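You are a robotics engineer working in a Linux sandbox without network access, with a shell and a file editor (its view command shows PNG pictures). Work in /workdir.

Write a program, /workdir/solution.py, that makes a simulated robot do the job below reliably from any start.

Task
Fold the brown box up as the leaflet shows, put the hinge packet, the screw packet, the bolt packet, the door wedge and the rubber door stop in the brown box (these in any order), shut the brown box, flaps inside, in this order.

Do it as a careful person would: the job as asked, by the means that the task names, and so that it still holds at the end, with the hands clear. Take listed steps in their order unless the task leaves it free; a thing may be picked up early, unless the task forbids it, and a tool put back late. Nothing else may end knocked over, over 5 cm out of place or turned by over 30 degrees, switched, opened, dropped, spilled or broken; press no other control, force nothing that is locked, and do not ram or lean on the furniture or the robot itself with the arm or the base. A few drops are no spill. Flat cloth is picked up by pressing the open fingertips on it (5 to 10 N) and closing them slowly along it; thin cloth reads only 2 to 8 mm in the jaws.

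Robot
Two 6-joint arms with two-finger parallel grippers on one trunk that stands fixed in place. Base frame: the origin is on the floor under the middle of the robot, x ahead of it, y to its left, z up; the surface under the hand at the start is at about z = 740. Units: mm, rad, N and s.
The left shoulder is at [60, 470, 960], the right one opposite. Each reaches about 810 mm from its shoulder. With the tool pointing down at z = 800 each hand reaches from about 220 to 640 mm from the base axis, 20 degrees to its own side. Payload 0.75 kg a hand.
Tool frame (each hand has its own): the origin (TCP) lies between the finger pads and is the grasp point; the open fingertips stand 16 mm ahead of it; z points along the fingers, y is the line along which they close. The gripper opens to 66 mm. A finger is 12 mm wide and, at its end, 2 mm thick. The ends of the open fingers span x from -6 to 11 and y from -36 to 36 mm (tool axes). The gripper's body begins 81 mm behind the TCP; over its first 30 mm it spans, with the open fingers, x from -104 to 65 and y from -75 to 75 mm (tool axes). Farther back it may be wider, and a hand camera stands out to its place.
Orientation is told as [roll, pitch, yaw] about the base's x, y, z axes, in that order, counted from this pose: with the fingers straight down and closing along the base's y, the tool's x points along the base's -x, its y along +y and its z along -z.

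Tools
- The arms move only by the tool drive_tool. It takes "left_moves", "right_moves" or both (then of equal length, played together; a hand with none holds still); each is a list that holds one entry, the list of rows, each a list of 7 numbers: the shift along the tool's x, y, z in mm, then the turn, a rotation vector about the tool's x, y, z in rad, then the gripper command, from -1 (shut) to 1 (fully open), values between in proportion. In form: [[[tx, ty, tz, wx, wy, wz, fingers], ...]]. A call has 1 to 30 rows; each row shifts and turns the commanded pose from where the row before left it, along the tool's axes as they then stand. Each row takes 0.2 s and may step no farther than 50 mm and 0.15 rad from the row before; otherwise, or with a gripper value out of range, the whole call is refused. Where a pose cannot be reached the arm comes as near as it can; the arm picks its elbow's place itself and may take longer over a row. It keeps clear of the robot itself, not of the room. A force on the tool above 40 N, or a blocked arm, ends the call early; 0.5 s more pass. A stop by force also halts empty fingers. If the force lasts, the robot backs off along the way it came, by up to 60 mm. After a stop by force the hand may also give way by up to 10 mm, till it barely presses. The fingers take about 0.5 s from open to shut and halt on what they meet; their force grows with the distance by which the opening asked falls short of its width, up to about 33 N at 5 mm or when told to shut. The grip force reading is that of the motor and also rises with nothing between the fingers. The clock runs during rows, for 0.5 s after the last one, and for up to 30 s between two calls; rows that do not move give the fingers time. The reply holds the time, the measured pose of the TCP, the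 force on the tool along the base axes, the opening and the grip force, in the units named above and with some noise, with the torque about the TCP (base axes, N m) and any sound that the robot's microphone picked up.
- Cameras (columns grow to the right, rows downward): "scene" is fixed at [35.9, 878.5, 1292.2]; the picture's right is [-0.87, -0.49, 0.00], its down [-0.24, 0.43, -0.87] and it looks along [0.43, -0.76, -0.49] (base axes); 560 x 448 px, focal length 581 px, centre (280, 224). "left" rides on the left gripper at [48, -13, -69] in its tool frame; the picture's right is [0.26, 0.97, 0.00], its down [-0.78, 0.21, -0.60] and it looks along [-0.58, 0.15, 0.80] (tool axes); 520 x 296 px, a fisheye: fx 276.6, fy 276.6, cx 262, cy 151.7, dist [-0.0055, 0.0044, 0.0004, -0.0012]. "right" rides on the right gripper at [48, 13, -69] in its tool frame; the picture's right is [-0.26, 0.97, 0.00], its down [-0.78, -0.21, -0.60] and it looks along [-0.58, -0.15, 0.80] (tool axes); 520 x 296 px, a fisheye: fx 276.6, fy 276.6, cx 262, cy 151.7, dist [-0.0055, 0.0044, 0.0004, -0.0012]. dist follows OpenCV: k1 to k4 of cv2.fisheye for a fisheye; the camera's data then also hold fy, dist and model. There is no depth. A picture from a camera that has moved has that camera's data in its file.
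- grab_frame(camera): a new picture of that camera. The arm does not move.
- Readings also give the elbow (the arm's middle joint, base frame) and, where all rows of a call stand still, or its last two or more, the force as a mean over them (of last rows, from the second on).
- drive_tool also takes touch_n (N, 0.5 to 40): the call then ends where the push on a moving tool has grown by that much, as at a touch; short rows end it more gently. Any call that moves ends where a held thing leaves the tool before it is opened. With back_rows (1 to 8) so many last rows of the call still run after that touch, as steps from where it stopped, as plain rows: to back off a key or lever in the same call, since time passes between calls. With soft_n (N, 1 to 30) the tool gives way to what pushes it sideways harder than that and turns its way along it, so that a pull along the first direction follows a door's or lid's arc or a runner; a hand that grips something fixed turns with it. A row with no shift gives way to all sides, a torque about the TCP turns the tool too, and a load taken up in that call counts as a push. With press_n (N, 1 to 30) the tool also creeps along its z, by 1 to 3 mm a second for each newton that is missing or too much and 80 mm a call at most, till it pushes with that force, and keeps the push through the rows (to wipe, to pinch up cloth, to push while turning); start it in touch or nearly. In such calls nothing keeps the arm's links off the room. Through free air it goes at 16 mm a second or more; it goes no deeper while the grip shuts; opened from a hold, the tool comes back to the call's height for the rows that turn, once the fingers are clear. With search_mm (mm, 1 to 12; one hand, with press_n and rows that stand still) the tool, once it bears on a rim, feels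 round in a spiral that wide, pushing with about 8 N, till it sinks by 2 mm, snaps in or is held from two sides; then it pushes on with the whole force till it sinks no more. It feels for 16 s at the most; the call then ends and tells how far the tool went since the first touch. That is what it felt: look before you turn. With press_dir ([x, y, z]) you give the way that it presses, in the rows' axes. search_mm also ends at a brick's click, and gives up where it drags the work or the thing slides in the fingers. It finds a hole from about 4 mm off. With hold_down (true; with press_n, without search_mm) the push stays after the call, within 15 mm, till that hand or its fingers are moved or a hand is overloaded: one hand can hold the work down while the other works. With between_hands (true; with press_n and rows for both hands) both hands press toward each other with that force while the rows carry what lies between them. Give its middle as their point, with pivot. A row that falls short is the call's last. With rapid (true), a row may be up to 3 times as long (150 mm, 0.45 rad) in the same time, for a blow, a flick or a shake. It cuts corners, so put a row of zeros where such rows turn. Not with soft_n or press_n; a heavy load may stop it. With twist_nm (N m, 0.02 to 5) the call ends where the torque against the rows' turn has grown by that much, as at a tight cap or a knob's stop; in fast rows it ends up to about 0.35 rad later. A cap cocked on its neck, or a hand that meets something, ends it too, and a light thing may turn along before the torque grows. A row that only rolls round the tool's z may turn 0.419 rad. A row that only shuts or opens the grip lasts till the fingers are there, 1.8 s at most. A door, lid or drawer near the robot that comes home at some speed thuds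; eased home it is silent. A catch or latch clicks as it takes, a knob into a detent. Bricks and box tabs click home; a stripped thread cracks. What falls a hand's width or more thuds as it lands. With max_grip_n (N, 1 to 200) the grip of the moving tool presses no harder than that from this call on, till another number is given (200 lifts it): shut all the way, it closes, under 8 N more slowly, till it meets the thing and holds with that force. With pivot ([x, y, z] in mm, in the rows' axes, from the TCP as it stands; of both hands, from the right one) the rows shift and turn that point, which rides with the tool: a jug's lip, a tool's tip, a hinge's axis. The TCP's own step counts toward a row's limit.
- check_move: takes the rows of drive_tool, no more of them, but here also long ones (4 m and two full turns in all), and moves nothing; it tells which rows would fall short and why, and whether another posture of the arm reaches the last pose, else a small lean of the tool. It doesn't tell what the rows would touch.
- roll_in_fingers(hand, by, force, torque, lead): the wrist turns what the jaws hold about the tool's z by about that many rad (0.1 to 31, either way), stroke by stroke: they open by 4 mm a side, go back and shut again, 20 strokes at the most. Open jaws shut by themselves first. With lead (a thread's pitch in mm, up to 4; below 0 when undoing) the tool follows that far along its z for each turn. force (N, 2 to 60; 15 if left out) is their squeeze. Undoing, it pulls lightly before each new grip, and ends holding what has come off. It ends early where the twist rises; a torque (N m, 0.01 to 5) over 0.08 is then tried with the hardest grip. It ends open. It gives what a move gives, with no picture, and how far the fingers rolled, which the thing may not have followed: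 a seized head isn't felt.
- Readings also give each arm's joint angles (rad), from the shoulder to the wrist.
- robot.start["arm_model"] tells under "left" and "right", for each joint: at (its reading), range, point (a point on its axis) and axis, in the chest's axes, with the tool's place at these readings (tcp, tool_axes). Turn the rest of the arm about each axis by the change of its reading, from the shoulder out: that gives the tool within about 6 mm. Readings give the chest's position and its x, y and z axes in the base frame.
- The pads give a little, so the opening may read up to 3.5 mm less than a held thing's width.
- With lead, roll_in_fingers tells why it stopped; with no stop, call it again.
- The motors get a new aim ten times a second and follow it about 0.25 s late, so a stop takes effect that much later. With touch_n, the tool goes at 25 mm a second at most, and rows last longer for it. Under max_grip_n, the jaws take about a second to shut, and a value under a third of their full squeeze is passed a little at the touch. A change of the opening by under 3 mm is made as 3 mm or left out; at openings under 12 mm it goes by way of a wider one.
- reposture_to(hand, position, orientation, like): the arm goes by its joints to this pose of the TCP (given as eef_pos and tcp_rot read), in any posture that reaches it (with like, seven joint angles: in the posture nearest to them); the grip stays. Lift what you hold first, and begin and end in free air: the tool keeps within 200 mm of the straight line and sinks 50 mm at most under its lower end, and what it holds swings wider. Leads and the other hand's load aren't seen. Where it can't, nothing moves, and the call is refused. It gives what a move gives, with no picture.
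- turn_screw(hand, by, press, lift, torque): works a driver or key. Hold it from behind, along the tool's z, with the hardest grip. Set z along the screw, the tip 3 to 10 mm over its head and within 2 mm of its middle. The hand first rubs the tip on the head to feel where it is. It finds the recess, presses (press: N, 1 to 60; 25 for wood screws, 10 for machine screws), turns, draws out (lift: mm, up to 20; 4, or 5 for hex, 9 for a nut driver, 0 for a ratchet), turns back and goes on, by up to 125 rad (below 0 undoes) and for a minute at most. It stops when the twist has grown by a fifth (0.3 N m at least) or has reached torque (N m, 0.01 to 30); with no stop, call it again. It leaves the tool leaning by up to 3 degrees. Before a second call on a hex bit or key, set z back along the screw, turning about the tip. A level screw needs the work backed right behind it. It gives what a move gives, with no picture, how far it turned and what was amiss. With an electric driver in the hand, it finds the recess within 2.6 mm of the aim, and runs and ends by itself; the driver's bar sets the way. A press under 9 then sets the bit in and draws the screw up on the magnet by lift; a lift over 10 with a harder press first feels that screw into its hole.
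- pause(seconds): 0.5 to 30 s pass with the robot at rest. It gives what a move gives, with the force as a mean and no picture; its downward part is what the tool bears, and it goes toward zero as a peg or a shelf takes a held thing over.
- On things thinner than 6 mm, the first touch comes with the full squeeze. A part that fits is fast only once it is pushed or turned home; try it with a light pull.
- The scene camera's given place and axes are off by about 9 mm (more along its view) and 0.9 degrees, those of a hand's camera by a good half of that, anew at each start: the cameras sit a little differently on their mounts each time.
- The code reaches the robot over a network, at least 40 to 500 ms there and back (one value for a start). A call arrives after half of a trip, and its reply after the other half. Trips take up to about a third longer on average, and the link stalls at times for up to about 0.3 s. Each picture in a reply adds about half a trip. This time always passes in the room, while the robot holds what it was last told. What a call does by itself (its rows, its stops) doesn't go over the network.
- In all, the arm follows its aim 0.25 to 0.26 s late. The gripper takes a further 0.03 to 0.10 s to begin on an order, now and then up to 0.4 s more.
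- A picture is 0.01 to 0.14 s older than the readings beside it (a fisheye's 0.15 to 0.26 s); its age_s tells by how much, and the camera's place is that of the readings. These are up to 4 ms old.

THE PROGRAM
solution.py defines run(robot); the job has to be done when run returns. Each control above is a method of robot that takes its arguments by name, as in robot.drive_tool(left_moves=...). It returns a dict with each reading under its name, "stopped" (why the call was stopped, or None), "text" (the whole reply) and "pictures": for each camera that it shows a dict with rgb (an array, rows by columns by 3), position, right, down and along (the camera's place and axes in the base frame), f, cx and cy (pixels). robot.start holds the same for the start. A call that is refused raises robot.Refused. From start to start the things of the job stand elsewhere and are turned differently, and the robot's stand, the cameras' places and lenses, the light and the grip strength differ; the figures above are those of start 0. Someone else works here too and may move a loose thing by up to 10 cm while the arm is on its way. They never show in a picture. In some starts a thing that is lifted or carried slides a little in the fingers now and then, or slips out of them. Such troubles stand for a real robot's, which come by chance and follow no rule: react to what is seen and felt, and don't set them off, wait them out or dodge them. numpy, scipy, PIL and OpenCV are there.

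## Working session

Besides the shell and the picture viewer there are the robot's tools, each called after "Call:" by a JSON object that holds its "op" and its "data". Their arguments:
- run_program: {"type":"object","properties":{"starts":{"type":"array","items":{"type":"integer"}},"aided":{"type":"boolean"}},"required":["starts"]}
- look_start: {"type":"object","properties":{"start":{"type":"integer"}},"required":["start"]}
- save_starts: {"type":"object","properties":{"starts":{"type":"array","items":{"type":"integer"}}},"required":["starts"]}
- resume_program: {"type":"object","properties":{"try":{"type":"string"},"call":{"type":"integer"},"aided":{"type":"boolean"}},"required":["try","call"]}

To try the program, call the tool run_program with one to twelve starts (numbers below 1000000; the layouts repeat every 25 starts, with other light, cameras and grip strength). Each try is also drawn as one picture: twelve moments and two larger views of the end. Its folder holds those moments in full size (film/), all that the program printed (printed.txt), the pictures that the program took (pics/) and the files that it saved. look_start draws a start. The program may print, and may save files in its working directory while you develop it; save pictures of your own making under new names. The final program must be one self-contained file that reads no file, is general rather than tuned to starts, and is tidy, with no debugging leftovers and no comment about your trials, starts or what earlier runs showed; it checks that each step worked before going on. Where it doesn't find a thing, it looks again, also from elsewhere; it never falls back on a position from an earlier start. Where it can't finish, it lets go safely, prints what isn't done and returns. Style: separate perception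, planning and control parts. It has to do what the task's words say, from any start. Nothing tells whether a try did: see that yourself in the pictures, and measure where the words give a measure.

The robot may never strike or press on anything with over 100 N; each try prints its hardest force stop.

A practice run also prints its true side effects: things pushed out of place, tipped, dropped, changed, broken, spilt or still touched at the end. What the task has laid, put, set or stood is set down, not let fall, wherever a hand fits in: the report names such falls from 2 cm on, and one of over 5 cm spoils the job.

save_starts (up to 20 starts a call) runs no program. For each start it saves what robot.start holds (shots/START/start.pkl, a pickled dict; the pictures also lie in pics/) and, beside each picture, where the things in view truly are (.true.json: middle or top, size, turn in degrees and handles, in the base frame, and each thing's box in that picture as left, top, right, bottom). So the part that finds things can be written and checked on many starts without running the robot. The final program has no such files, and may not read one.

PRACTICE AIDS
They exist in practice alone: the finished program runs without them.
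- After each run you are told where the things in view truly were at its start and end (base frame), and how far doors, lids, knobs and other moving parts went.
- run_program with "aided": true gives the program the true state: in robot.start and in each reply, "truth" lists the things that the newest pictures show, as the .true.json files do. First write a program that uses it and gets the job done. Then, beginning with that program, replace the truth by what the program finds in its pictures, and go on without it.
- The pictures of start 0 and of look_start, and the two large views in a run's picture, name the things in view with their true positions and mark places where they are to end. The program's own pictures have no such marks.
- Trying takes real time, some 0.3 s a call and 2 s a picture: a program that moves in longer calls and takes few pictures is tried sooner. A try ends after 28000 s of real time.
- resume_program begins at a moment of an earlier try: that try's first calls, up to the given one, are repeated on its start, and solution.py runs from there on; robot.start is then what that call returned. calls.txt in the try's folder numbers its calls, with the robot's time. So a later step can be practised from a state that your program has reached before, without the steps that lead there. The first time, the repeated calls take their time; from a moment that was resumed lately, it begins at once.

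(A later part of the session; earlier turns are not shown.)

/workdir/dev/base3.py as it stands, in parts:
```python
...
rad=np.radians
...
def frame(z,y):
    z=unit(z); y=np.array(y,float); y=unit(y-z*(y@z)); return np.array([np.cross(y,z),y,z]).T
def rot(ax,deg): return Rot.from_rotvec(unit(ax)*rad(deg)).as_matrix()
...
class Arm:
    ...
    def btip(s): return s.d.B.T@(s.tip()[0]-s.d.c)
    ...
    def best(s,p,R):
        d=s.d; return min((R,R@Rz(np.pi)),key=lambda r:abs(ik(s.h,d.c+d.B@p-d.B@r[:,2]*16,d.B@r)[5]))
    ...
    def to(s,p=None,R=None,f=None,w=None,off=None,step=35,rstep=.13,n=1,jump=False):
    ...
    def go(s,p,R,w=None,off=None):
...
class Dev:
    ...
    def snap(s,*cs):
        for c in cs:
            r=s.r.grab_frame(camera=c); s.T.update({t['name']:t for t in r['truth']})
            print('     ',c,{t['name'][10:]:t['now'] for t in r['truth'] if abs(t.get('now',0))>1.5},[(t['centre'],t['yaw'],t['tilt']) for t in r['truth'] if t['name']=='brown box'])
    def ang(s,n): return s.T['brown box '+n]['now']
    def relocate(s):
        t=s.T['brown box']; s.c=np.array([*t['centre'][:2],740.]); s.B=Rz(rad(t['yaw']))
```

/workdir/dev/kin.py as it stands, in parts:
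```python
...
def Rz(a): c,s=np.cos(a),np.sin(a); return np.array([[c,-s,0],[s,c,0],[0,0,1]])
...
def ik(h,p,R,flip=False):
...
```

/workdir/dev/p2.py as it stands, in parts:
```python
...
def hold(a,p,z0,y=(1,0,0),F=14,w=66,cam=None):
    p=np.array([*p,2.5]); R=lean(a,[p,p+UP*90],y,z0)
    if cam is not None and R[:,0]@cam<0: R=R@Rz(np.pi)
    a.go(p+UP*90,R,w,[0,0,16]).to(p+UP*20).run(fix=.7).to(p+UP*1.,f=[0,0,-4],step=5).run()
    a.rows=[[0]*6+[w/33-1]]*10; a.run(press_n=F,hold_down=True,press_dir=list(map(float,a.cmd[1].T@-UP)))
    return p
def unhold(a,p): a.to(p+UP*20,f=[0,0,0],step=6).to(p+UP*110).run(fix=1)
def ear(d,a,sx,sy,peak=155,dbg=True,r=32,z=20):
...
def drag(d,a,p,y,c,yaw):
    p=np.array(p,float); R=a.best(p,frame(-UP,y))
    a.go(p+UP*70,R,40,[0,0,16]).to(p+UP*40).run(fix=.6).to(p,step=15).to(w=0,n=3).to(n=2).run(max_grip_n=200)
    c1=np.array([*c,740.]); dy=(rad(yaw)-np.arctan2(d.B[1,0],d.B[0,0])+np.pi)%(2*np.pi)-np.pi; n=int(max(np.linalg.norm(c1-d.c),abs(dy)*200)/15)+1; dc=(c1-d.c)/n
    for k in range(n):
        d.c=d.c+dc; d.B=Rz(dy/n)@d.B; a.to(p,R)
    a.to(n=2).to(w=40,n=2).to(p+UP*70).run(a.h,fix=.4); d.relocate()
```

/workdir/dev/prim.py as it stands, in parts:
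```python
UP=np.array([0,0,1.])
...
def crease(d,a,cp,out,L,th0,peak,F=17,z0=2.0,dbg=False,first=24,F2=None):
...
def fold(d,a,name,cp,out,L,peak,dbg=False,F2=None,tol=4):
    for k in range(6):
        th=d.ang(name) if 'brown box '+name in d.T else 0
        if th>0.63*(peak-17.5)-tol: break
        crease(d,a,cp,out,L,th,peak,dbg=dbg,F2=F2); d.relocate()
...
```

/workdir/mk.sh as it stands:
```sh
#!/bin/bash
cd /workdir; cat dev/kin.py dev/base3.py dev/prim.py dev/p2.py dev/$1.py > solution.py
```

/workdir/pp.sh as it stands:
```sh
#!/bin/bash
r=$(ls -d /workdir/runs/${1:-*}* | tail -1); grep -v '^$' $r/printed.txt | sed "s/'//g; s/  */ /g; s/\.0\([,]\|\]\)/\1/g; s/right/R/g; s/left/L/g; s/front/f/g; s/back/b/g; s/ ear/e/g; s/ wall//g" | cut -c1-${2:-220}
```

```bash
cd /workdir && ./pp.sh "" 260
```

```text
 L {inner: 56.4, f: 89.3, top: 97.1, R side: 90, L side: 90, R be: -12.8, L be: -9.7} [([413, 76, 741], -177, 0)]
l t 334.4 [ 3. -77. 8.] at [ 3.3 -78.3 4.7] F [-3.9 5.4 -8.4] w 8.5 16.0
 L {f: 90, inner: 109.8, top: 70.3, R side: 89.7, L side: 89.7, R be: -12.8, L be: -9.7} [([414, 77, 743], -177, 1)]
l t 336.6 [ 3. -77. 6.] at [ 4.5 -79.4 2.4] F [ 1.1 -1.8 1.4] w 8.5 15.3
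 L {f: 89.9, inner: 108.9, top: 71.3, R side: 89.7, L side: 89.7, R be: -12.8, L be: -9.7} [([413, 79, 741], -177, 0)]
l t 338.7 [ 0. -77. 100.] at [ -2.7 -73.8 96.8] F [-0.2 0.1 -3.5] w 40.2 0.1
 L {wall top: 75.7, inner: 103.2, f: 89.6, R side: 89.7, L side: 89.7, R be: -12.8, L be: -9.7} [([413, 79, 741], -177, 0)]
r t 341.2 [ 4.6 35. 116.1] at [10.1 41.3 85.9] F [ 0.7 0.2 -3.4] w 66.0 0.1
 scene {wall top: 76.2, inner: 102.7, f: 89.6, R side: 89.7, R be: -12.8, L side: 89.6, L be: -9.7} [([411, 74, 741], -176, 0)]
```

```bash
cd /workdir && cat > dev/e24.py <<'EOF'
def run(robot):
    d=Dev(robot,(411,74),-176); a=d.L; b=d.R; d.snap('left')
    for x in (a,b): x.to(x.btip()+UP*25)
    d.run(fix=1)
    b.go([0,260,130],b.best(np.array([0,260,130]),frame(-UP,[1,0,0])),66).run(fix=.6)
    p=np.array([0,-79,52.]); R=a.best(p,frame(-UP,[1,0,0]))
    a.go(p+UP*50,R,66,[0,0,16]).to(p+UP*15).run(fix=.7).to(p,step=5).to(f=[0,0,-18]).to(n=2).run('left'); print(d.o['text'][:1500])
    a.to(f=[0,0,0]).to(p+UP*50).run('left')
    drag(d,a,[0,-78,25],[0,1,0],(392,-15),180)
    p=hold(a,(0,-35),[0,.4,-1],cam=[0,1,0]); d.snap('right'); d.relocate()
    ear(d,b,1,1,165,False,r=38,z=33); d.relocate(); ear(d,b,-1,1,165,False,r=38,z=33)
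    unhold(a,p); a.to([0,-150,130]); d.run('right'); d.relocate()
    fold(d,b,'right lid wing',[102,230,0],[1,0,0],40.3,175)
    fold(d,b,'left lid wing',[-102,240,0],[-1,0,0],40.3,175)
    fold(d,b,'lid flap',[0,282.7,0],[0,1,0],39.3,178)
    d.snap('scene')
    print('\n'*2000)
EOF
./mk.sh e24; tail -2 runs/041*/calls.txt
```

```text
176 341.2 s drive_tool
177 341.4 s grab_frame
```

Call:
{"op": "resume_program", "data": {"try": "041_start12", "call": 177, "aided": true}}

```text
start 12: the program ran to its end; ended at 435 s after 38 calls; force stops 1, the hardest at 40 N; side effects: kit box lid is still touched; picture: runs/042_start12/film.png
truly, at the start (base frame, mm): brown box middle [431.0, 67.0, 741.0], turned -178.0 degrees; hinge packet middle [657.0, 339.0, 749.0], turned -101.0 degrees; brown box inside top [431.0, 65.0, 743.0], turned -178.0 degrees; screw packet middle [329.0, 320.0, 750.0], turned 136.0 degrees; bolt packet middle [414.0, 432.0, 749.0], turned 146.0 degrees; door wedge middle [525.0, -393.0, 750.0], turned -71.0 degrees; rubber door stop middle [370.0, -334.0, 750.0], turned -156.0 degrees; brown box right back ear middle [305.0, -43.0, 741.0], turned to 0.0 degrees (shut 90.0, open 0.0); brown box right lid wing middle [319.0, -147.0, 741.0], turned to 0.0 degrees (shut 90.0, open 0.0); brown box back wall middle [436.0, -38.0, 741.0], turned to -0.0 degrees (shut 90.0, open 0.0); brown box wall top middle [426.0, 200.0, 741.0], turned to -0.0 degrees (shut 90.0, open 0.0); brown box front wall middle [427.0, 173.0, 741.0], turned to -0.0 degrees (shut 90.0, open 0.0); brown box inner wall middle [425.0, 227.0, 741.0], turned to -0.0 degrees (shut 90.0, open 0.0); brown box lid middle [439.0, -139.0, 741.0],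 turned to 0.0 degrees (shut 90.0, open 0.0); brown box right front ear middle [297.0, 169.0, 741.0], turned to -0.0 degrees (shut 90.0, open 0.0); brown box right side middle [301.0, 62.0, 741.0], turned to 0.0 degrees (shut 90.0, open 0.0)
truly, at the end (base frame, mm): brown box middle [397.0, -7.0, 742.0], turned -180.0 degrees; hinge packet middle [657.0, 339.0, 749.0], turned -101.0 degrees; brown box inside top [397.0, -9.0, 743.0], turned -180.0 degrees; screw packet middle [329.0, 320.0, 750.0], turned 136.0 degrees; bolt packet middle [414.0, 432.0, 749.0], turned 146.0 degrees; door wedge middle [525.0, -393.0, 750.0], turned -71.0 degrees; rubber door stop middle [366.0, -355.0, 750.0], turned -144.0 degrees; brown box right lid wing middle [277.0, -217.0, 742.0], turned to 0.4 degrees (shut 90.0, open 0.0); brown box lid middle [398.0, -214.0, 741.0], turned to 0.0 degrees (shut 90.0, open 0.0); brown box wall top middle [396.0, 71.0, 790.0], turned to 80.8 degrees (shut 90.0, open 0.0); brown box lid flap middle [398.0, -310.0, 742.0], turned to 0.4 degrees (shut 90.0, open 0.0); brown box front wall middle [396.0, 75.0, 766.0], turned to 89.5 degrees (shut 90.0, open 0.0); brown box inner wall middle [396.0, 67.0, 767.0], turned to 98.3 degrees (shut 90.0, open 0.0); brown box right back ear middle [317.0, -88.0, 766.0], turned to 86.3 degrees (shut 90.0, open 0.0); brown box back wall middle [397.0, -113.0, 742.0], turned to -0.0 degrees (shut 90.0, open 0.0); brown box left side middle [504.0, -7.0, 766.0], turned to 88.9 degrees (shut 90.0, open 0.0)
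truly, parts that move: brown box right back ear turns from 90 (shut) to 0 (open) degrees: 0 at the start, -12.8 to 157.8 on the way, 86.3 at the end; brown box right lid wing turns from 90 (shut) to 0 (open) degrees: 0 at the start, 0 to 0.4 on the way, 0.4 at the end; brown box back wall turns from 90 (shut) to 0 (open) degrees: -0 at the start, -1.2 to 0.9 on the way, -0 at the end; brown box wall top turns from 90 (shut) to 0 (open) degrees: -0 at the start, -0 to 97.4 on the way, 80.8 at the end; brown box front wall turns from 90 (shut) to 0 (open) degrees: -0 at the start, -0 to 90 on the way, 89.5 at the end; brown box inner wall turns from 90 (shut) to 0 (open) degrees: -0 at the start, -0 to 109.8 on the way, 98.3 at the end; brown box lid turns from 90 (shut) to 0 (open) degrees: 0 at the start, -0.5 to 0 on the way, 0 at the end; brown box right front ear turns from 90 (shut) to 0 (open) degrees: -0 at the start, -0 to 89.6 on the way, 89.6 at the end
 the stop); the commanded pose is now the me
      left {'wall top': 80.8, 'front wall': 89.5, 'inner wall': 98.3, 'right back ear': 86.3, 'left front ear': 89.6} [([397.0, -7.0, 742.0], -180.0, 0)]
      right {'wall top': 80.8, 'front wall': 89.5, 'inner wall': 98.3, 'right back ear': 86.3, 'left side': 88.9} [([397.0, -7.0, 742.0], -180.0, 0)]
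      scene {'wall top': 80.8, 'front wall': 89.5, 'inner wall': 98.3, 'right back ear': 86.3, 'left side': 88.9} [([397.0, -7.0, 742.0], -180.0, 0)]
```

```bash
cd /workdir && ./pp.sh "" 1600 | sed -n 5,12p;  ./pp.sh "" 230 | grep -E "\{|STOP|stop|Err|crease|click" | tail -n +3 | sed -E 's/(R|L) side: [0-9.]+,? ?//g'
```

```text
l t 352.8 [ -0. -79. 67.] at [ 0.9 -84.6 71.5] F [-0. 0.9 1.8] w 66.0 0.0
l t 355.5 [ -0. -79. 52.] at [ 12.1 -93. 31.4] F [ 2.7 -2.1 2.1] w 66.0 0.0
 L {wall top: 76.5, f: 89.6, inner: 102.4, R side: 89.7, L side: 89.6} [([410, 74, 742], -176, 0)]
t: 355.5
L_eef_pos: [393.2, 161.8, 787.7]
L_tcp_rot: [-0.009, 0.045, -1.534]
L_contact_force: [-2.8, 1.9, 2.1]
L_mean force: [-1.1, 1.11, 1.67]
 L {wall top: 76.6, inner: 102.3, f: 89.6, } [([412, 72, 742], -176, 0)]
 L {wall top: 77.5, inner: 101.4, f: 89.5, L be: -9.6} [([397, -12, 742], 180, 0)]
l t 373.7 [ 0. -35. 3.5] at [ -0.7 -33.5 7.2] F [ 3.1 -0.8 10. ] w 66.0 0.0 (heard, click, click)
 R {inner: 98.4, f: 89.4, top: 80.7, L be: -9.6} [([397, -12, 742], 180, 1)]
 scene {R be: 157.8, inner: 98.3, f: 89.4, top: 80.7, L be: -9.6} [([396, -13, 741], -180, 0)]
 scene {inner: 98.3, f: 89.4, top: 80.7, R be: 86.3, L be: -9.6} [([396, -13, 742], -179, 0)]
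 scene {L be: 157, inner: 98.3, f: 89.4, top: 80.8, R fe: 89.6, R be: 86.3} [([397, -13, 741], -180, 0)]
 scene {inner: 98.3, f: 89.4, top: 80.8, L be: 85.1, R be: 86.3} [([397, -13, 741], -180, 0)]
 R {L be: 85.1, top: 80.8, f: 89.5, inner: 98.3, L fe: 89.6, R be: 86.3} [([395, -8, 742], -180, 0)]
crease [102. 230. 0.] th0 0.4 d 20.7 tilt 0 stick [24. 36.5 58. ] go []
r t 434.6 [ 80.3 230. 2. ] at [ 81.2 232.1 6.8] F [2.1 0.6 3.8] w 65.8 0.1 (stopped in row 8 (R hand), the force on the tool passed its limit at 40 N (the readings are from after the stop); the commanded pose is now the measured o
STOP stopped in row 8 (R hand): the force on the tool passed its limit at 40 N (the readings are from after the stop); the commanded pose is now the me
 L {wall top: 80.8, f: 89.5, inner: 98.3, R be: 86.3, L fe: 89.6} [([397, -7, 742], -180, 0)]
 R {wall top: 80.8, f: 89.5, inner: 98.3, R be: 86.3, } [([397, -7, 742], -180, 0)]
 scene {wall top: 80.8, f: 89.5, inner: 98.3, R be: 86.3, } [([397, -7, 742], -180, 0)]
```

```bash
cd /workdir && tail -9 runs/042*/calls.txt | tr '\n' ';'; ./pp.sh "" 150 | tail -9 | head -5;  cat > dev/e25.py <<'EOF'
def fold(d,a,name,cp,out,L,peak,dbg=False,F2=None,tol=4):
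    for k in range(6):
        th=d.ang(name) if 'brown box '+name in d.T else 0
        if th>0.63*(peak-17.5)-tol: break
        crease(d,a,cp,out,L,th,peak,dbg=dbg,F2=F2,F=14,z0=6); d.relocate()
def run(robot):
    d=Dev(robot,(395,-8),180); a=d.L; b=d.R; d.snap('right')
    for x in (a,b): x.to(x.btip()+UP*25)
    d.run(fix=1)
    fold(d,b,'right lid wing',[102,230,0],[1,0,0],40.3,175)
    fold(d,b,'left lid wing',[-102,240,0],[-1,0,0],40.3,175)
    fold(d,b,'lid flap',[0,282.7,0],[0,1,0],39.3,178)
    d.snap('scene')
    print('\n'*2000)
EOF
./mk.sh e25
```

```text
207 424.1 s grab_frame;208 426.3 s drive_tool;209 427.9 s drive_tool;210 428.1 s grab_frame;211 431.8 s drive_tool;212 434.6 s drive_tool;213 434.8 s grab_frame;214 435.0 s grab_frame;215 435.3 s grab_frame;l t 427.9 [ -0. -150. 130.] at [ -5.6 -150. 134.3] F [-4.6 4.8 -1.3] w 66.0 0.1
 R {L be: 85.1, top: 80.8, L side: 88.9, f: 89.5, inner: 98.3, L fe: 89.6, R be: 86.3} [([395, -8, 742], -180, 0)]
crease [102. 230. 0.] th0 0.4 d 20.7 tilt 0 stick [24. 36.5 58. ] go []
r t 431.8 [ 80.3 230. 22. ] at [ 79. 230.4 26.8] F [-1. -0.3 2.2] w 66.0 0.0
r t 434.6 [ 80.3 230. 2. ] at [ 81.2 232.1 6.8] F [2.1 0.6 3.8] w 65.8 0.1 (stopped in row 8 (R hand), the force on the tool passed its limit at 40 N 
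```

Call:
{"op": "resume_program", "data": {"try": "042_start12", "call": 210, "aided": true}}

```text
start 12: the program ran to its end; ended at 653 s after 95 calls; force stops 0; side effects: none; picture: runs/043_start12/film.png
truly, at the start (base frame, mm): brown box middle [431.0, 67.0, 741.0], turned -178.0 degrees; hinge packet middle [657.0, 339.0, 749.0], turned -101.0 degrees; brown box inside top [431.0, 65.0, 743.0], turned -178.0 degrees; screw packet middle [329.0, 320.0, 750.0], turned 136.0 degrees; bolt packet middle [414.0, 432.0, 749.0], turned 146.0 degrees; door wedge middle [525.0, -393.0, 750.0], turned -71.0 degrees; rubber door stop middle [370.0, -334.0, 750.0], turned -156.0 degrees; brown box right back ear middle [305.0, -43.0, 741.0], turned to 0.0 degrees (shut 90.0, open 0.0); brown box right lid wing middle [319.0, -147.0, 741.0], turned to 0.0 degrees (shut 90.0, open 0.0); brown box back wall middle [436.0, -38.0, 741.0], turned to -0.0 degrees (shut 90.0, open 0.0); brown box wall top middle [426.0, 200.0, 741.0], turned to -0.0 degrees (shut 90.0, open 0.0); brown box front wall middle [427.0, 173.0, 741.0], turned to -0.0 degrees (shut 90.0, open 0.0); brown box inner wall middle [425.0, 227.0, 741.0], turned to -0.0 degrees (shut 90.0, open 0.0); brown box lid middle [439.0, -139.0, 741.0], turned to 0.0 degrees (shut 90.0, open 0.0); brown box right front ear middle [297.0, 169.0, 741.0], turned to -0.0 degrees (shut 90.0, open 0.0); brown box right side middle [301.0, 62.0, 741.0], turned to 0.0 degrees (shut 90.0, open 0.0)
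truly, at the end (base frame, mm): brown box middle [397.0, 36.0, 742.0], turned 173.0 degrees; hinge packet middle [657.0, 339.0, 749.0], turned -101.0 degrees; brown box inside top [397.0, 34.0, 743.0], turned 173.0 degrees; screw packet middle [329.0, 320.0, 750.0], turned 136.0 degrees; bolt packet middle [414.0, 432.0, 749.0], turned 146.0 degrees; door wedge middle [525.0, -393.0, 750.0], turned -71.0 degrees; rubber door stop middle [366.0, -355.0, 750.0], turned -144.0 degrees; brown box lid flap middle [361.0, -240.0, 761.0], turned to 102.4 degrees (shut 90.0, open 0.0); brown box lid middle [370.0, -169.0, 741.0], turned to 0.0 degrees (shut 90.0, open 0.0); brown box right lid wing middle [271.0, -159.0, 760.0], turned to 96.7 degrees (shut 90.0, open 0.0); brown box left lid wing middle [469.0, -185.0, 760.0], turned to 96.3 degrees (shut 90.0, open 0.0); brown box wall top middle [407.0, 114.0, 790.0], turned to 80.9 degrees (shut 90.0, open 0.0); brown box inner wall middle [407.0, 110.0, 767.0], turned to 98.2 degrees (shut 90.0, open 0.0); brown box front wall middle [408.0, 117.0, 766.0], turned to 89.5 degrees (shut 90.0, open 0.0); brown box back wall middle [383.0, -69.0, 742.0], turned to -0.0 degrees (shut 90.0, open 0.0); brown box right back ear middle [308.0, -33.0, 766.0], turned to 85.5 degrees (shut 90.0, open 0.0)
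truly, parts that move: brown box right back ear turns from 90 (shut) to 0 (open) degrees: 0 at the start, -12.8 to 157.8 on the way, 85.5 at the end; brown box right lid wing turns from 90 (shut) to 0 (open) degrees: 0 at the start, 0 to 172 on the way, 96.7 at the end; brown box back wall turns from 90 (shut) to 0 (open) degrees: -0 at the start, -1.2 to -0 on the way, -0 at the end; brown box wall top turns from 90 (shut) to 0 (open) degrees: -0 at the start, -0 to 80.9 on the way, 80.9 at the end; brown box front wall turns from 90 (shut) to 0 (open) degrees: -0 at the start, -0 to 89.7 on the way, 89.5 at the end; brown box inner wall turns from 90 (shut) to 0 (open) degrees: -0 at the start, -0 to 102.7 on the way, 98.2 at the end; brown box lid turns from 90 (shut) to 0 (open) degrees: 0 at the start, -0.5 to 0.1 on the way, 0 at the end; brown box right front ear turns from 90 (shut) to 0 (open) degrees: -0 at the start, -0 to 89.6 on the way, 89.6 at the end
  2.3 21. ] w 14.7 20.7
r t 652.8 [ -0.  236.4  66. ] at [ -0.9 237.5  62.5] F [-0.5  0.5 -3.8] w 65.8 0.1
      right {'lid flap': 102.4, 'right lid wing': 96.7, 'left lid wing': 96.3, 'wall top': 80.9, 'inner wall': 98.2, 'front wall': 89.5, 'right back ear': 85.5} [([397.0, 36.0, 742.0], 173.0, 0)]
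      scene {'lid flap': 102.4, 'right lid wing': 96.7, 'left lid wing': 96.3, 'wall top': 80.9, 'inner wall': 98.2, 'front wall': 89.5, 'right back ear': 85.5} [([397.0, 36.0, 742.0], 173.0, 0)]
```

```bash
cd /workdir && ./pp.sh "" 230 | grep -E "\{|STOP|stop|Err|crease|click" | sed -E 's/(R|L) (side|be|fe): [0-9.]+,? ?//g; s/(wall top|top|inner|f): [0-9.]+,? ?//g'; tail -1 runs/043*/calls.txt
```

```text
 R {} [([395, -8, 742], -180, 0)]
crease [102. 230. 0.] th0 0 d 20.7 tilt 0 stick [24. 36.1 58. ] go []
 R {} [([398, -6, 742], -179, 0)]
crease [102. 230. 0.] th0 0.3 d 20.7 tilt 0 stick [24. 36.4 58. ] go []
 R {R lid wing: 16.2, } [([400, -4, 742], -179, 0)]
crease [102. 230. 0.] th0 16.2 d 21.9 tilt 0 stick [38. 75.9 49.1] go []
 R {R lid wing: 39.2, } [([403, -1, 742], -179, 0)]
crease [102. 230. 0.] th0 39.2 d 28.9 tilt 0 stick [ 4.8 48.5 58.8] go [[ 38. 132. 22.]]
 R {R lid wing: 71, } [([409, 0, 742], -178, 0)]
crease [102. 230. 0.] th0 71.0 d 46.3 tilt 0 stick [ 0. 71. 60.7] go [[ 10.3 175. 15.4]]
 R {R lid wing: 97.2, } [([411, 2, 742], -178, 0)]
crease [-102. 240. 0.] th0 0.3 d 20.7 tilt 0 stick [24. 36.4 58. ] go []
 R {L lid wing: 14, } [([410, 3, 742], -179, 0)]
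crease [-102. 240. 0.] th0 14.0 d 21.6 tilt 0 stick [38. 72.8 50. ] go []
 R {L lid wing: 34.8, } [([406, 6, 742], 180, 0)]
crease [-102. 240. 0.] th0 34.8 d 27.1 tilt 0 stick [ 9.5 52.5 56.9] go [[ 38. 132. 20.7]]
 R {L lid wing: 42, } [([397, 13, 742], 176, 0)]
crease [-102. 240. 0.] th0 42.0 d 30.1 tilt 0 stick [ 0. 42. 61.] go [[ 10.3 175. 10. ]]
 R {L lid wing: 74, } [([391, 20, 742], 173, 0)]
crease [-102. 240. 0.] th0 74.0 d 46.3 tilt 0 stick [ 0. 74. 58.8] go [[ 10.3 175. 15.4]]
 R {L lid wing: 96.4, } [([390, 22, 742], 172, 0)]
crease [ 0. 282.7 0. ] th0 0.5 d 21.7 tilt 0 stick [24. 37.5 57.8] go []
 R {lid flap: 14.3, R lid wing: 96.8, L lid wing: 96.4, } [([391, 23, 742], 172, 0)]
crease [ 0. 282.7 0. ] th0 14.3 d 22.6 tilt 0 stick [38. 74.9 49.2] go []
 R {lid flap: 36.3, L lid wing: 96.4, R lid wing: 96.8, } [([391, 24, 742], 172, 0)]
crease [ 0. 282.7 0. ] th0 36.3 d 28.5 tilt 0 stick [ 9.5 54.9 56.5] go [[ 7. 178. 6.4]]
 R {lid flap: 79.8, R lid wing: 96.7, L lid wing: 96.4, } [([393, 35, 742], 172, 0)]
crease [ 0. 282.7 0. ] th0 79.8 d 45.3 tilt 0 stick [ 0. 79.8 53.6] go [[ 7. 178. 10.1]]
 R {lid flap: 102.4, R lid wing: 96.7, L lid wing: 96.3, } [([397, 36, 742], 173, 0)]
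 scene {lid flap: 102.4, R lid wing: 96.7, L lid wing: 96.3, } [([397, 36, 742], 173, 0)]
305 653.2 s grab_frame
```

```bash
cd /workdir && cat >> dev/p2.py <<'EOF'
V=lambda a:np.array([0,np.cos(rad(a)),np.sin(rad(a))])
HB=np.array([0,81.55,1.4])
def lidpt(bw,ld,l,n=0): return HB+48.05*V(bw)+l*V(bw+ld)+n*V(bw+ld+90)
def liftlid(d,b,sx=-1,peak=85,lean=40,l=95):
    P=lambda t:lidpt(t,0,l,12)+[sx*100.5,0,0]; Z=lambda t:-V(90-lean+t)
    R0=frame(Z(0),[1,0,0]); T=lambda t:rot([1,0,0],t)@R0
    if R0[2,0]<0: R0=R0@Rz(np.pi)
    print([np.degrees(ik(b.h,d.c+d.B@(P(t)-Z(t)*16),d.B@T(t))).round() for t in (0,peak/2,peak)])
    b.go(P(0)+UP*90,R0,36,[0,0,16]).to(P(0)+UP*45).run(fix=.6).to(P(0),step=12).to(w=0,n=3).to(n=2).run(b.h,max_grip_n=200)
    for t in np.linspace(0,peak,18)[1:]: b.to(P(t),T(t))
    b.to(n=2).run('scene')
    for t in np.linspace(peak,42,9)[1:]: b.to(P(t),T(t))
    b.to(w=40,n=3).to(P(42)-Z(42)*70).run('scene',fix=.3)
EOF
cat > dev/e26.py <<'EOF'
def run(robot):
    d=Dev(robot,(397,36),173); a=d.L; b=d.R; d.snap('right')
    for x in (a,b): x.to(x.btip()+UP*25)
    d.run(fix=1)
    drag(d,a,[0,-78,25],[0,1,0],(400,0),180); a.to([0,-150,130]).run()
    liftlid(d,b); d.relocate()
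    p=np.array([106.55,-35,25]); z=V(-45); R=frame(z,[1,0,0]); R=R if R[2,0]>0 else R@Rz(np.pi)
    a.go(p+UP*70,R,30,[0,0,16]).to(p+UP*40).run(fix=.6).to(p,step=10).to(w=0,n=3).to(n=2).run('scene',max_grip_n=200); d.relocate()
    bw0=d.ang('back wall'); ld0=d.ang('lid')
    def T(t):
        R=frame(-V(90-np.interp(t,[60,150],[45,0])),[1,0,0]); return R if R[:,0]@V(135)>0 else R@Rz(np.pi)
    def P(t):
        bw=np.interp(t,[bw0+ld0,82,110,145,180],[bw0,70,80,87,90]); return lidpt(bw,t-bw,118,-np.interp(t,[90,180],[7,1.4]))
    t0=bw0+ld0; p0=P(t0)+[0,35,-5]
    b.to(b.btip()*[1,1,0]+UP*200).go([0,p0[1]+30,200],T(t0),66,[0,0,16]).to(p0).run(fix=.5)
    for t in np.arange(t0,135,6): b.to(P(t),T(t),step=20)
    b.run('scene')
    a.to(w=36,n=3).to(p-z*70).to([0,-230,90]).run('scene')
    for t in np.arange(136,181,4):
        b.to(P(t),T(t),f=V(t+90)*2.5,step=20)
        if t in (152,160,168,180): b.run('scene')
    b.to(f=[0,-6,-10]).to(n=3).run('scene','left')
    b.to(f=[0,0,0]).to(P(180)+UP*20,step=5).run('scene').to(P(180)+UP*80,step=10).run('scene')
    print('\n'*2000)
EOF
./mk.sh e26
```

```text
(no output)
```

Call:
{"op": "resume_program", "data": {"try": "043_start12", "call": 305, "aided": true}}

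```text
start 12: the program crashed; ended at 666 s after 7 calls; force stops 0; side effects: none; picture: runs/044_start12/film.png
truly, at the start (base frame, mm): brown box middle [431.0, 67.0, 741.0], turned -178.0 degrees; hinge packet middle [657.0, 339.0, 749.0], turned -101.0 degrees; brown box inside top [431.0, 65.0, 743.0], turned -178.0 degrees; screw packet middle [329.0, 320.0, 750.0], turned 136.0 degrees; bolt packet middle [414.0, 432.0, 749.0], turned 146.0 degrees; door wedge middle [525.0, -393.0, 750.0], turned -71.0 degrees; rubber door stop middle [370.0, -334.0, 750.0], turned -156.0 degrees; brown box right back ear middle [305.0, -43.0, 741.0], turned to 0.0 degrees (shut 90.0, open 0.0); brown box right lid wing middle [319.0, -147.0, 741.0], turned to 0.0 degrees (shut 90.0, open 0.0); brown box back wall middle [436.0, -38.0, 741.0], turned to -0.0 degrees (shut 90.0, open 0.0); brown box wall top middle [426.0, 200.0, 741.0], turned to -0.0 degrees (shut 90.0, open 0.0); brown box front wall middle [427.0, 173.0, 741.0], turned to -0.0 degrees (shut 90.0, open 0.0); brown box inner wall middle [425.0, 227.0, 741.0], turned to -0.0 degrees (shut 90.0, open 0.0); brown box lid middle [439.0, -139.0, 741.0], turned to 0.0 degrees (shut 90.0, open 0.0); brown box right front ear middle [297.0, 169.0, 741.0], turned to -0.0 degrees (shut 90.0, open 0.0); brown box right side middle [301.0, 62.0, 741.0], turned to 0.0 degrees (shut 90.0, open 0.0)
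truly, at the end (base frame, mm): brown box middle [402.0, 1.0, 742.0], turned 180.0 degrees; hinge packet middle [657.0, 339.0, 749.0], turned -101.0 degrees; brown box inside top [402.0, -1.0, 743.0], turned 180.0 degrees; screw packet middle [329.0, 320.0, 750.0], turned 136.0 degrees; bolt packet middle [414.0, 432.0, 749.0], turned 146.0 degrees; door wedge middle [525.0, -393.0, 750.0], turned -71.0 degrees; rubber door stop middle [366.0, -355.0, 750.0], turned -144.0 degrees; brown box lid flap middle [400.0, -278.0, 761.0], turned to 102.4 degrees (shut 90.0, open 0.0); brown box right lid wing middle [301.0, -208.0, 760.0], turned to 96.7 degrees (shut 90.0, open 0.0); brown box lid middle [401.0, -206.0, 741.0], turned to 0.1 degrees (shut 90.0, open 0.0); brown box wall top middle [402.0, 79.0, 790.0], turned to 81.0 degrees (shut 90.0, open 0.0); brown box front wall middle [402.0, 82.0, 766.0], turned to 89.5 degrees (shut 90.0, open 0.0); brown box inner wall middle [402.0, 75.0, 767.0], turned to 98.1 degrees (shut 90.0, open 0.0); brown box left front ear middle [480.0, 79.0, 766.0], turned to 89.6 degrees (shut 90.0, open 0.0); brown box right front ear middle [325.0, 79.0, 766.0], turned to 89.6 degrees (shut 90.0, open 0.0); brown box left lid wing middle [501.0, -209.0, 760.0], turned to 96.3 degrees (shut 90.0, open 0.0)
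truly, parts that move: brown box right back ear turns from 90 (shut) to 0 (open) degrees: 0 at the start, 0 to 86.3 on the way, 85.5 at the end; brown box right lid wing turns from 90 (shut) to 0 (open) degrees: 0 at the start, 0 to 172 on the way, 96.7 at the end; brown box back wall turns from 90 (shut) to 0 (open) degrees: -0 at the start, -0.1 to -0 on the way, -0.1 at the end; brown box wall top turns from 90 (shut) to 0 (open) degrees: -0 at the start, -0 to 81.5 on the way, 81 at the end; brown box front wall turns from 90 (shut) to 0 (open) degrees: -0 at the start, -0 to 89.6 on the way, 89.5 at the end; brown box inner wall turns from 90 (shut) to 0 (open) degrees: -0 at the start, -0 to 99 on the way, 98.1 at the end; brown box lid turns from 90 (shut) to 0 (open) degrees: 0 at the start, -0.1 to 0.1 on the way, 0.1 at the end; brown box right front ear turns from 90 (shut) to 0 (open) degrees: -0 at the start, -0 to 89.6 on the way, 89.6 at the end
      right {'lid flap': 102.4, 'right lid wing': 96.7, 'left lid wing': 96.3, 'wall top': 80.9, 'inner wall': 98.2, 'front wall': 89.5, 'right back ear': 85.5} [([397.0, 36.0, 742.0], 173.0, 0)]
l t 654.5 [   9.1 -100.7  198.8] at [   9.6 -101.1  198.8] F [ 0.   0.7 -3.3] w 66.0 0.1
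r t 654.5 [  7.7 273.   90.7] at [  5.3 269.8  96.4] F [-0.   0.9 -3.8] w 65.8 0.0
l t 658.3 [ -0. -78.  65.] at [  0.  -78.8  66.7] F [-0.9  1.2  2.2] w 39.8 0.1
l t 661.0 [ -0. -78.  25.] at [ -0.1 -77.5  23.9] F [-1.6  1.   6.1] w 8.5 28.5
l t 663.9 [  0. -78.  95.] at [ -1.  -76.7  91.3] F [-1.3 -0.6 -3. ] w 40.5 0.1
      left {'wall top': 81.0, 'inner wall': 98.1, 'front wall': 89.5, 'lid flap': 102.4, 'right lid wing': 96.7, 'right side': 89.8, 'left side': 88.8, 'left lid wing': 96.3} [([402.0, 1.0, 742.0], 180.0, 0)]
l t 665.5 [   0. -150.  130.] at [  -0.5 -150.7  128.4] F [-5.5  5.6 -1.4] w 40.5 0.0
AttributeError: 'NoneType' object has no attribute 'degrees'

The above exception was the direct cause of the following exception:

Traceback (most recent call last):
  File "solution.py", line 282, in run
    liftlid(d,b); d.relocate()
    ~~~~~~~^^^^^
  File "solution.py", line 271, in liftlid
    print([np.degrees(ik(b.h,d.c+d.B@(P(t)-Z(t)*16),d.B@T(t))).round() for t in (0,peak/2,peak)])
           ~~~~~~~~~~^^^^^^^^^^^^^^^^^^^^^^^^^^^^^^^^^^^^^^^^^
TypeError: loop of ufunc does not support argument 0 of type NoneType which has no callable degrees method
```

```bash
cd /workdir && ./pp.sh "" 330 | sed -E 's/(R|L) (side|be|fe): [0-9.]+,? ?//g; s/(wall top|top|inner|f): [0-9.]+,? ?//g' | cut -c1-200
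```

```text
 R {lid flap: 102.4, R lid wing: 96.7, L lid wing: 96.3, } [([397, 36, 742], 173, 0)]
l t 654.5 [ 9.1 -100.7 198.8] at [ 9.6 -101.1 198.8] F [ 0. 0.7 -3.3] w 66.0 0.1
r t 654.5 [ 7.7 273. 90.7] at [ 5.3 269.8 96.4] F [-0. 0.9 -3.8] w 65.8 0.0
l t 658.3 [ -0. -78. 65.] at [ 0. -78.8 66.7] F [-0.9 1.2 2.2] w 39.8 0.1
l t 661.0 [ -0. -78. 25.] at [ -0.1 -77.5 23.9] F [-1.6 1. 6.1] w 8.5 28.5
l t 663.9 [ 0. -78. 95.] at [ -1. -76.7 91.3] F [-1.3 -0.6 -3. ] w 40.5 0.1
 L {lid flap: 102.4, R lid wing: 96.7, L lid wing: 96.3} [([402, 1, 742], 180, 0)]
l t 665.5 [ 0. -150. 130.] at [ -0.5 -150.7 128.4] F [-5.5 5.6 -1.4] w 40.5 0.0
AttributeError: NoneType object has no attribute degrees
The above exception was the direct cause of the following exception:
Traceb (most recent call last):
 File "<frozen runpy>", line 203, in _run_module_as_main
 File "<frozen runpy>", line 88, in _run_code
 File "solution.py", line 282, in run
 liftlid(d,b); d.relocate()
 ~~~~~~~^^^^^
 File "solution.py", line 271, in liftlid
 print([np.degrees(ik(b.h,d.c+d.B@(P(t)-Z(t)*16),d.B@T(t))).round() for t in (0,peak/2,peak)])
 ~~~~~~~~~~^^^^^^^^^^^^^^^^^^^^^^^^^^^^^^^^^^^^^^^^^
TypeError: loop of ufunc does not support argument 0 of type NoneType which has no callable degrees method
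```

```bash
cd /workdir && python3 - <<'EOF'
s=open('dev/e26.py').read()
s=s.replace("(397,36),173","(402,1),180").replace("    drag(d,a,[0,-78,25],[0,1,0],(400,0),180); a.to([0,-150,130]).run()\n","").replace("liftlid(d,b)","liftlid(d,b,sx=1,peak=75,lean=45)")
open('dev/e26.py','w').write(s)
s=open('dev/p2.py').read()
s=s.replace("np.linspace(peak,42,9)","np.linspace(peak,38,9)").replace("P(42)-Z(42)","P(38)-Z(38)")
open('dev/p2.py','w').write(s)
EOF
./mk.sh e26
```

```text
(no output)
```

Call:
{"op": "resume_program", "data": {"try": "044_start12", "call": 312, "aided": true}}

```text
start 12: the program crashed; ended at 702 s after 17 calls; force stops 0; side effects: none; picture: runs/045_start12/film.png
truly, at the start (base frame, mm): brown box middle [431.0, 67.0, 741.0], turned -178.0 degrees; hinge packet middle [657.0, 339.0, 749.0], turned -101.0 degrees; brown box inside top [431.0, 65.0, 743.0], turned -178.0 degrees; screw packet middle [329.0, 320.0, 750.0], turned 136.0 degrees; bolt packet middle [414.0, 432.0, 749.0], turned 146.0 degrees; door wedge middle [525.0, -393.0, 750.0], turned -71.0 degrees; rubber door stop middle [370.0, -334.0, 750.0], turned -156.0 degrees; brown box right back ear middle [305.0, -43.0, 741.0], turned to 0.0 degrees (shut 90.0, open 0.0); brown box right lid wing middle [319.0, -147.0, 741.0], turned to 0.0 degrees (shut 90.0, open 0.0); brown box back wall middle [436.0, -38.0, 741.0], turned to -0.0 degrees (shut 90.0, open 0.0); brown box wall top middle [426.0, 200.0, 741.0], turned to -0.0 degrees (shut 90.0, open 0.0); brown box front wall middle [427.0, 173.0, 741.0], turned to -0.0 degrees (shut 90.0, open 0.0); brown box inner wall middle [425.0, 227.0, 741.0], turned to -0.0 degrees (shut 90.0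, open 0.0); brown box lid middle [439.0, -139.0, 741.0], turned to 0.0 degrees (shut 90.0, open 0.0); brown box right front ear middle [297.0, 169.0, 741.0], turned to -0.0 degrees (shut 90.0, open 0.0); brown box right side middle [301.0, 62.0, 741.0], turned to 0.0 degrees (shut 90.0, open 0.0)
truly, at the end (base frame, mm): brown box middle [410.0, 17.0, 742.0], turned -177.0 degrees; hinge packet middle [657.0, 339.0, 749.0], turned -101.0 degrees; brown box inside top [411.0, 16.0, 743.0], turned -177.0 degrees; screw packet middle [329.0, 320.0, 750.0], turned 136.0 degrees; bolt packet middle [414.0, 432.0, 749.0], turned 146.0 degrees; door wedge middle [525.0, -393.0, 750.0], turned -71.0 degrees; rubber door stop middle [366.0, -355.0, 750.0], turned -144.0 degrees; brown box wall top middle [407.0, 96.0, 790.0], turned to 81.7 degrees (shut 90.0, open 0.0); brown box inner wall middle [407.0, 92.0, 767.0], turned to 97.3 degrees (shut 90.0, open 0.0); brown box right back ear middle [335.0, -66.0, 765.0], turned to 85.5 degrees (shut 90.0, open 0.0); brown box front wall middle [407.0, 99.0, 766.0], turned to 89.5 degrees (shut 90.0, open 0.0); brown box right side middle [305.0, 12.0, 766.0], turned to 91.5 degrees (shut 90.0, open 0.0); brown box left back ear middle [494.0, -60.0, 767.0], turned to 84.1 degrees (shut 90.0, open 0.0); brown box left side middle [517.0, 23.0, 766.0], turned to 88.8 degrees (shut 90.0, open 0.0); brown box back wall middle [415.0, -88.0, 742.0], turned to -0.9 degrees (shut 90.0, open 0.0); brown box lid middle [420.0, -177.0, 783.0], turned to 33.2 degrees (shut 90.0, open 0.0)
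truly, parts that move: brown box right back ear turns from 90 (shut) to 0 (open) degrees: 0 at the start, 0 to 85.5 on the way, 85.5 at the end; brown box right lid wing turns from 90 (shut) to 0 (open) degrees: 0 at the start, 0 to 96.7 on the way, 90.4 at the end; brown box back wall turns from 90 (shut) to 0 (open) degrees: -0 at the start, -1.6 to 11.8 on the way, -0.9 at the end; brown box wall top turns from 90 (shut) to 0 (open) degrees: -0 at the start, -0 to 81.7 on the way, 81.7 at the end; brown box front wall turns from 90 (shut) to 0 (open) degrees: -0 at the start, -0 to 89.6 on the way, 89.5 at the end; brown box inner wall turns from 90 (shut) to 0 (open) degrees: -0 at the start, -0 to 99 on the way, 97.3 at the end; brown box lid turns from 90 (shut) to 0 (open) degrees: 0 at the start, 0 to 49.6 on the way, 33.2 at the end; brown box right front ear turns from 90 (shut) to 0 (open) degrees: -0 at the start, -0 to 89.6 on the way, 89.6 at the end
1, 'right front ear': 89.6} [([420.0, -18.0, 742.0], 175.0, 0)]
r t 679.2 [100.5 107.  142.7] at [100.7 107.4 141.3] F [ 4.5 10.   0.1] w 1.8 27.5
      scene {'right lid wing': 89.0, 'lid': 49.6, 'right back ear': 85.5, 'lid flap': 102.7, 'wall top': 81.0, 'back wall': 11.8, 'inner wall': 98.1, 'front wall': 89.5, 'right side': 89.8} [([406.0, 25.0, 758.0], 179.0, 12)]
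r t 682.8 [100.5 195.4 168.4] at [102.8 193.2 169. ] F [ 1.   0.7 -4.2] w 40.0 0.0
      scene {'right lid wing': 90.4, 'wall top': 81.0, 'front wall': 89.5, 'inner wall': 98.0, 'lid flap': 102.4, 'right front ear': 89.6, 'lid': 14.3, 'right back ear': 85.5, 'back wall': -1.6} [([400.0, 5.0, 742.0], -179.0, 0)]
l t 687.0 [106.6 -35.   65. ] at [102.9 -34.4  64.4] F [-1.3  0.1  1.6] w 31.5 0.1
l t 689.9 [106.6 -35.   25. ] at [102.6 -29.1  33.5] F [ 1.  -1.3  9.1] w 2.5 28.4
      scene {'right front ear': 89.6, 'right side': 91.4, 'wall top': 81.4, 'inner wall': 97.7, 'front wall': 89.4, 'right back ear': 85.5, 'right lid wing': 90.4, 'lid flap': 102.4} [([405.0, 11.0, 742.0], -175.0, 0)]
r t 693.5 [  0.  280.7  18.5] at [  2.6 279.4  19. ] F [4.6 0.9 2.8] w 66.0 0.1
r t 698.7 [  0.    6.7 136.8] at [  1.9   6.  132.5] F [ 9.1  9.2 -0.9] w 66.0 0.1
      scene {'right front ear': 89.6, 'right side': 91.5, 'wall top': 81.5, 'inner wall': 97.6, 'front wall': 89.4, 'right back ear': 85.5, 'left back ear': 84.1, 'left side': 88.8} [([405.0, 11.0, 742.0], -175.0, 0)]
l t 702.0 [   0. -230.   90.] at [  -0.3 -227.5   93.4] F [ 4.9 -1.4  1.5] w 36.3 0.1
      scene {'wall top': 81.7, 'inner wall': 97.3, 'right back ear': 85.5, 'front wall': 89.5, 'right side': 91.5, 'left back ear': 84.1, 'left side': 88.8, 'right front ear': 89.6} [([410.0, 17.0, 742.0], -177.0, 0)]
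Traceback (most recent call last):
  File "solution.py", line 295, in run
    b.to(P(t),T(t),f=V(t+90)*2.5,step=20)
    ~~~~^^^^^^^^^^^^^^^^^^^^^^^^^^^^^^^^^
  File "solution.py", line 72, in to
    q=s.joints(pt-Rt@o,Rt); s.fr=np.clip(s.fr+(q-qp)*1.5,-FR,FR); qp=q; J=jac(h,q)
  File "solution.py", line 60, in joints
    q=ik(s.h,p,R); assert q is not None,(s.h,p,reach(s.h,p,R)); return q-s.dq(q)
                          ^^^^^^^^^^^^^
AssertionError: ('right', array([403.8,  25.1, 870.8]), np.float64(610.1615654229382))
```

```bash
cd /workdir && ./pp.sh "" 330 | sed -E 's/(R|L) (side|be|fe): [0-9.]+,? ?//g; s/(wall top|top|inner|f): [0-9.]+,? ?//g' | cut -c1-200
```

```text
 R {lid flap: 102.4, R lid wing: 96.7, L lid wing: 96.3} [([402, 1, 742], 180, 0)]
l t 667.2 [ -0.5 -150.7 153.3] at [ 1.8 -152.8 161. ] F [ 0.2 0.7 -3.6] w 34.5 0.1
r t 667.2 [ 42.1 230.2 123.9] at [ 40.5 228.6 126.7] F [-0. 0.5 -4.1] w 65.8 0.0
[array([ 21., 28., 139., 98., 42., 18.]), array([ 47., 12., 118., 7., 46., 132.]), array([ 63., 41., 65., -13., 102., 153.])]
r t 671.2 [100.5 224.6 58.4] at [ 99. 223.8 63.1] F [-1.3 -1.2 1.7] w 37.7 0.1
r t 674.3 [100.5 224.6 13.4] at [ 99.5 220.8 17.8] F [4.2 0. 9. ] w 3.2 28.4
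 R {R lid wing: 94, lid flap: 125.8, } [([420, -18, 742], 175, 0)]
r t 679.2 [100.5 107. 142.7] at [100.7 107.4 141.3] F [ 4.5 10. 0.1] w 1.8 27.5
 scene {R lid wing: 89, lid: 49.6, lid flap: 102.7, b: 11.8, } [([406, 25, 758], 179, 12)]
r t 682.8 [100.5 195.4 168.4] at [102.8 193.2 169. ] F [ 1. 0.7 -4.2] w 40.0 0.0
 scene {R lid wing: 90.4, lid flap: 102.4, lid: 14.3, b: -1.6} [([400, 5, 742], -179, 0)]
l t 687.0 [106.6 -35. 65. ] at [102.9 -34.4 64.4] F [-1.3 0.1 1.6] w 31.5 0.1
l t 689.9 [106.6 -35. 25. ] at [102.6 -29.1 33.5] F [ 1. -1.3 9.1] w 2.5 28.4
 scene {R lid wing: 90.4, lid flap: 102.4} [([405, 11, 742], -175, 0)]
r t 693.5 [ 0. 280.7 18.5] at [ 2.6 279.4 19. ] F [4.6 0.9 2.8] w 66.0 0.1
r t 698.7 [ 0. 6.7 136.8] at [ 1.9 6. 132.5] F [ 9.1 9.2 -0.9] w 66.0 0.1
 scene {} [([405, 11, 742], -175, 0)]
l t 702.0 [ 0. -230. 90.] at [ -0.3 -227.5 93.4] F [ 4.9 -1.4 1.5] w 36.3 0.1
 scene {} [([410, 17, 742], -177, 0)]
Traceb (most recent call last):
 File "<frozen runpy>", line 203, in _run_module_as_main
 File "<frozen runpy>", line 88, in _run_code
 File "solution.py", line 295, in run
 b.to(P(t),T(t),f=V(t+90)*2.5,step=20)
 ~~~~^^^^^^^^^^^^^^^^^^^^^^^^^^^^^^^^^
 File "solution.py", line 72, in to
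 q=s.joints(pt-Rt@o,Rt); s.fr=np.clip(s.fr+(q-qp)*1.5,-FR,FR); qp=q; J=jac(h,q)
 File "solution.py", line 60, in joints
 q=ik(s.h,p,R); assert q is not None,(s.h,p,reach(s.h,p,R)); return q-s.dq(q)
 ^^^^^^^^^^^^^
AssertionError: (R, array([403.8, 25.1, 870.8]), np.float64(610.1615654229382))
```

View /workdir/runs/045_start12/film.png

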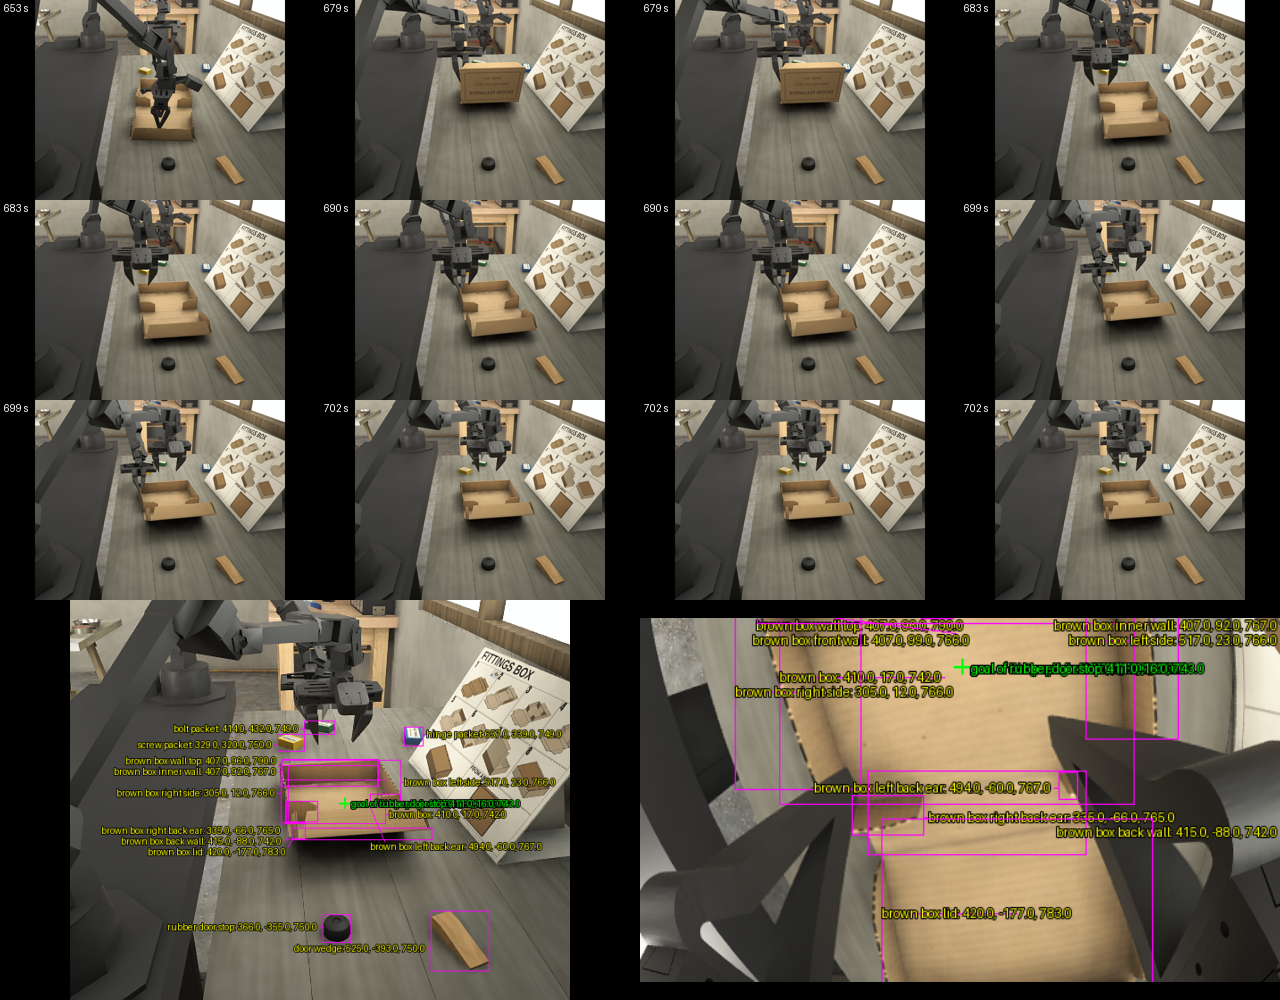

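```bash
cd /workdir && cat >> dev/p2.py <<'EOF'
def shut(d,a,b,z,p):
    bw0=max(0,d.ang('back wall')); ld0=d.ang('lid')
    def T(t):
        R=frame(-V(90-np.interp(t,[60,150],[45,20])),[1,0,0]); return R if R[:,0]@V(135)>0 else R@Rz(np.pi)
    def P(t):
        bw=np.interp(t,[bw0+ld0,100,145,180],[bw0,60,85,90]); return lidpt(bw,t-bw,110,-np.interp(t,[90,180],[9,1.4]))
    t0=bw0+ld0; p0=P(t0)+[0,70,-10]
    b.to(b.btip()*[1,1,0]+UP*200).go([0,p0[1]+10,200],T(t0),66,[0,0,16]).to(p0).run(fix=.5)
    for t in np.arange(t0,135,6):
        b.to(P(t),T(t),step=20)
        if 80<t<=86 or 110<t<=116: b.run('left')
    b.run('left')
    a.to(w=36,n=3).to(p-z*70).to([0,-230,130]).run('scene','left')
    for t in np.arange(136,181,4):
        b.to(P(t),T(t),f=V(t+90)*2.5,step=20)
        if t in (152,160,168,180): b.run('left')
    b.to(f=[0,-6,-10]).to(n=3).run('scene','left')
    b.to(f=[0,0,0]).to(P(180)+UP*20,step=5).run('left').to(P(180)+UP*80,step=10).run('scene','left')
EOF
cat > dev/e27.py <<'EOF'
def run(robot):
    d=Dev(robot,(410,17),-177); a=d.L; b=d.R; d.snap('right')
    for x in (a,b): x.to(x.btip()+UP*25)
    d.run(fix=1)
    b.to([0,200,220]).run()
    drag(d,a,[0,-78,25],[0,1,0],(400,-10),180)
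    p=np.array([106.55,-25,30]); z=V(-45); R=frame(z,[1,0,0]); R=R if R[2,0]>0 else R@Rz(np.pi)
    a.go(p+UP*70,R,30,[0,0,16]).to(p+UP*40).run(fix=.6).to(p,step=10).to(w=0,n=3).to(n=2).run('scene','right',max_grip_n=200); d.relocate()
    shut(d,a,b,z,p)
    print('\n'*2000)
EOF
./mk.sh e27; tail -1 runs/045*/calls.txt
```

```text
329 702.3 s grab_frame
```

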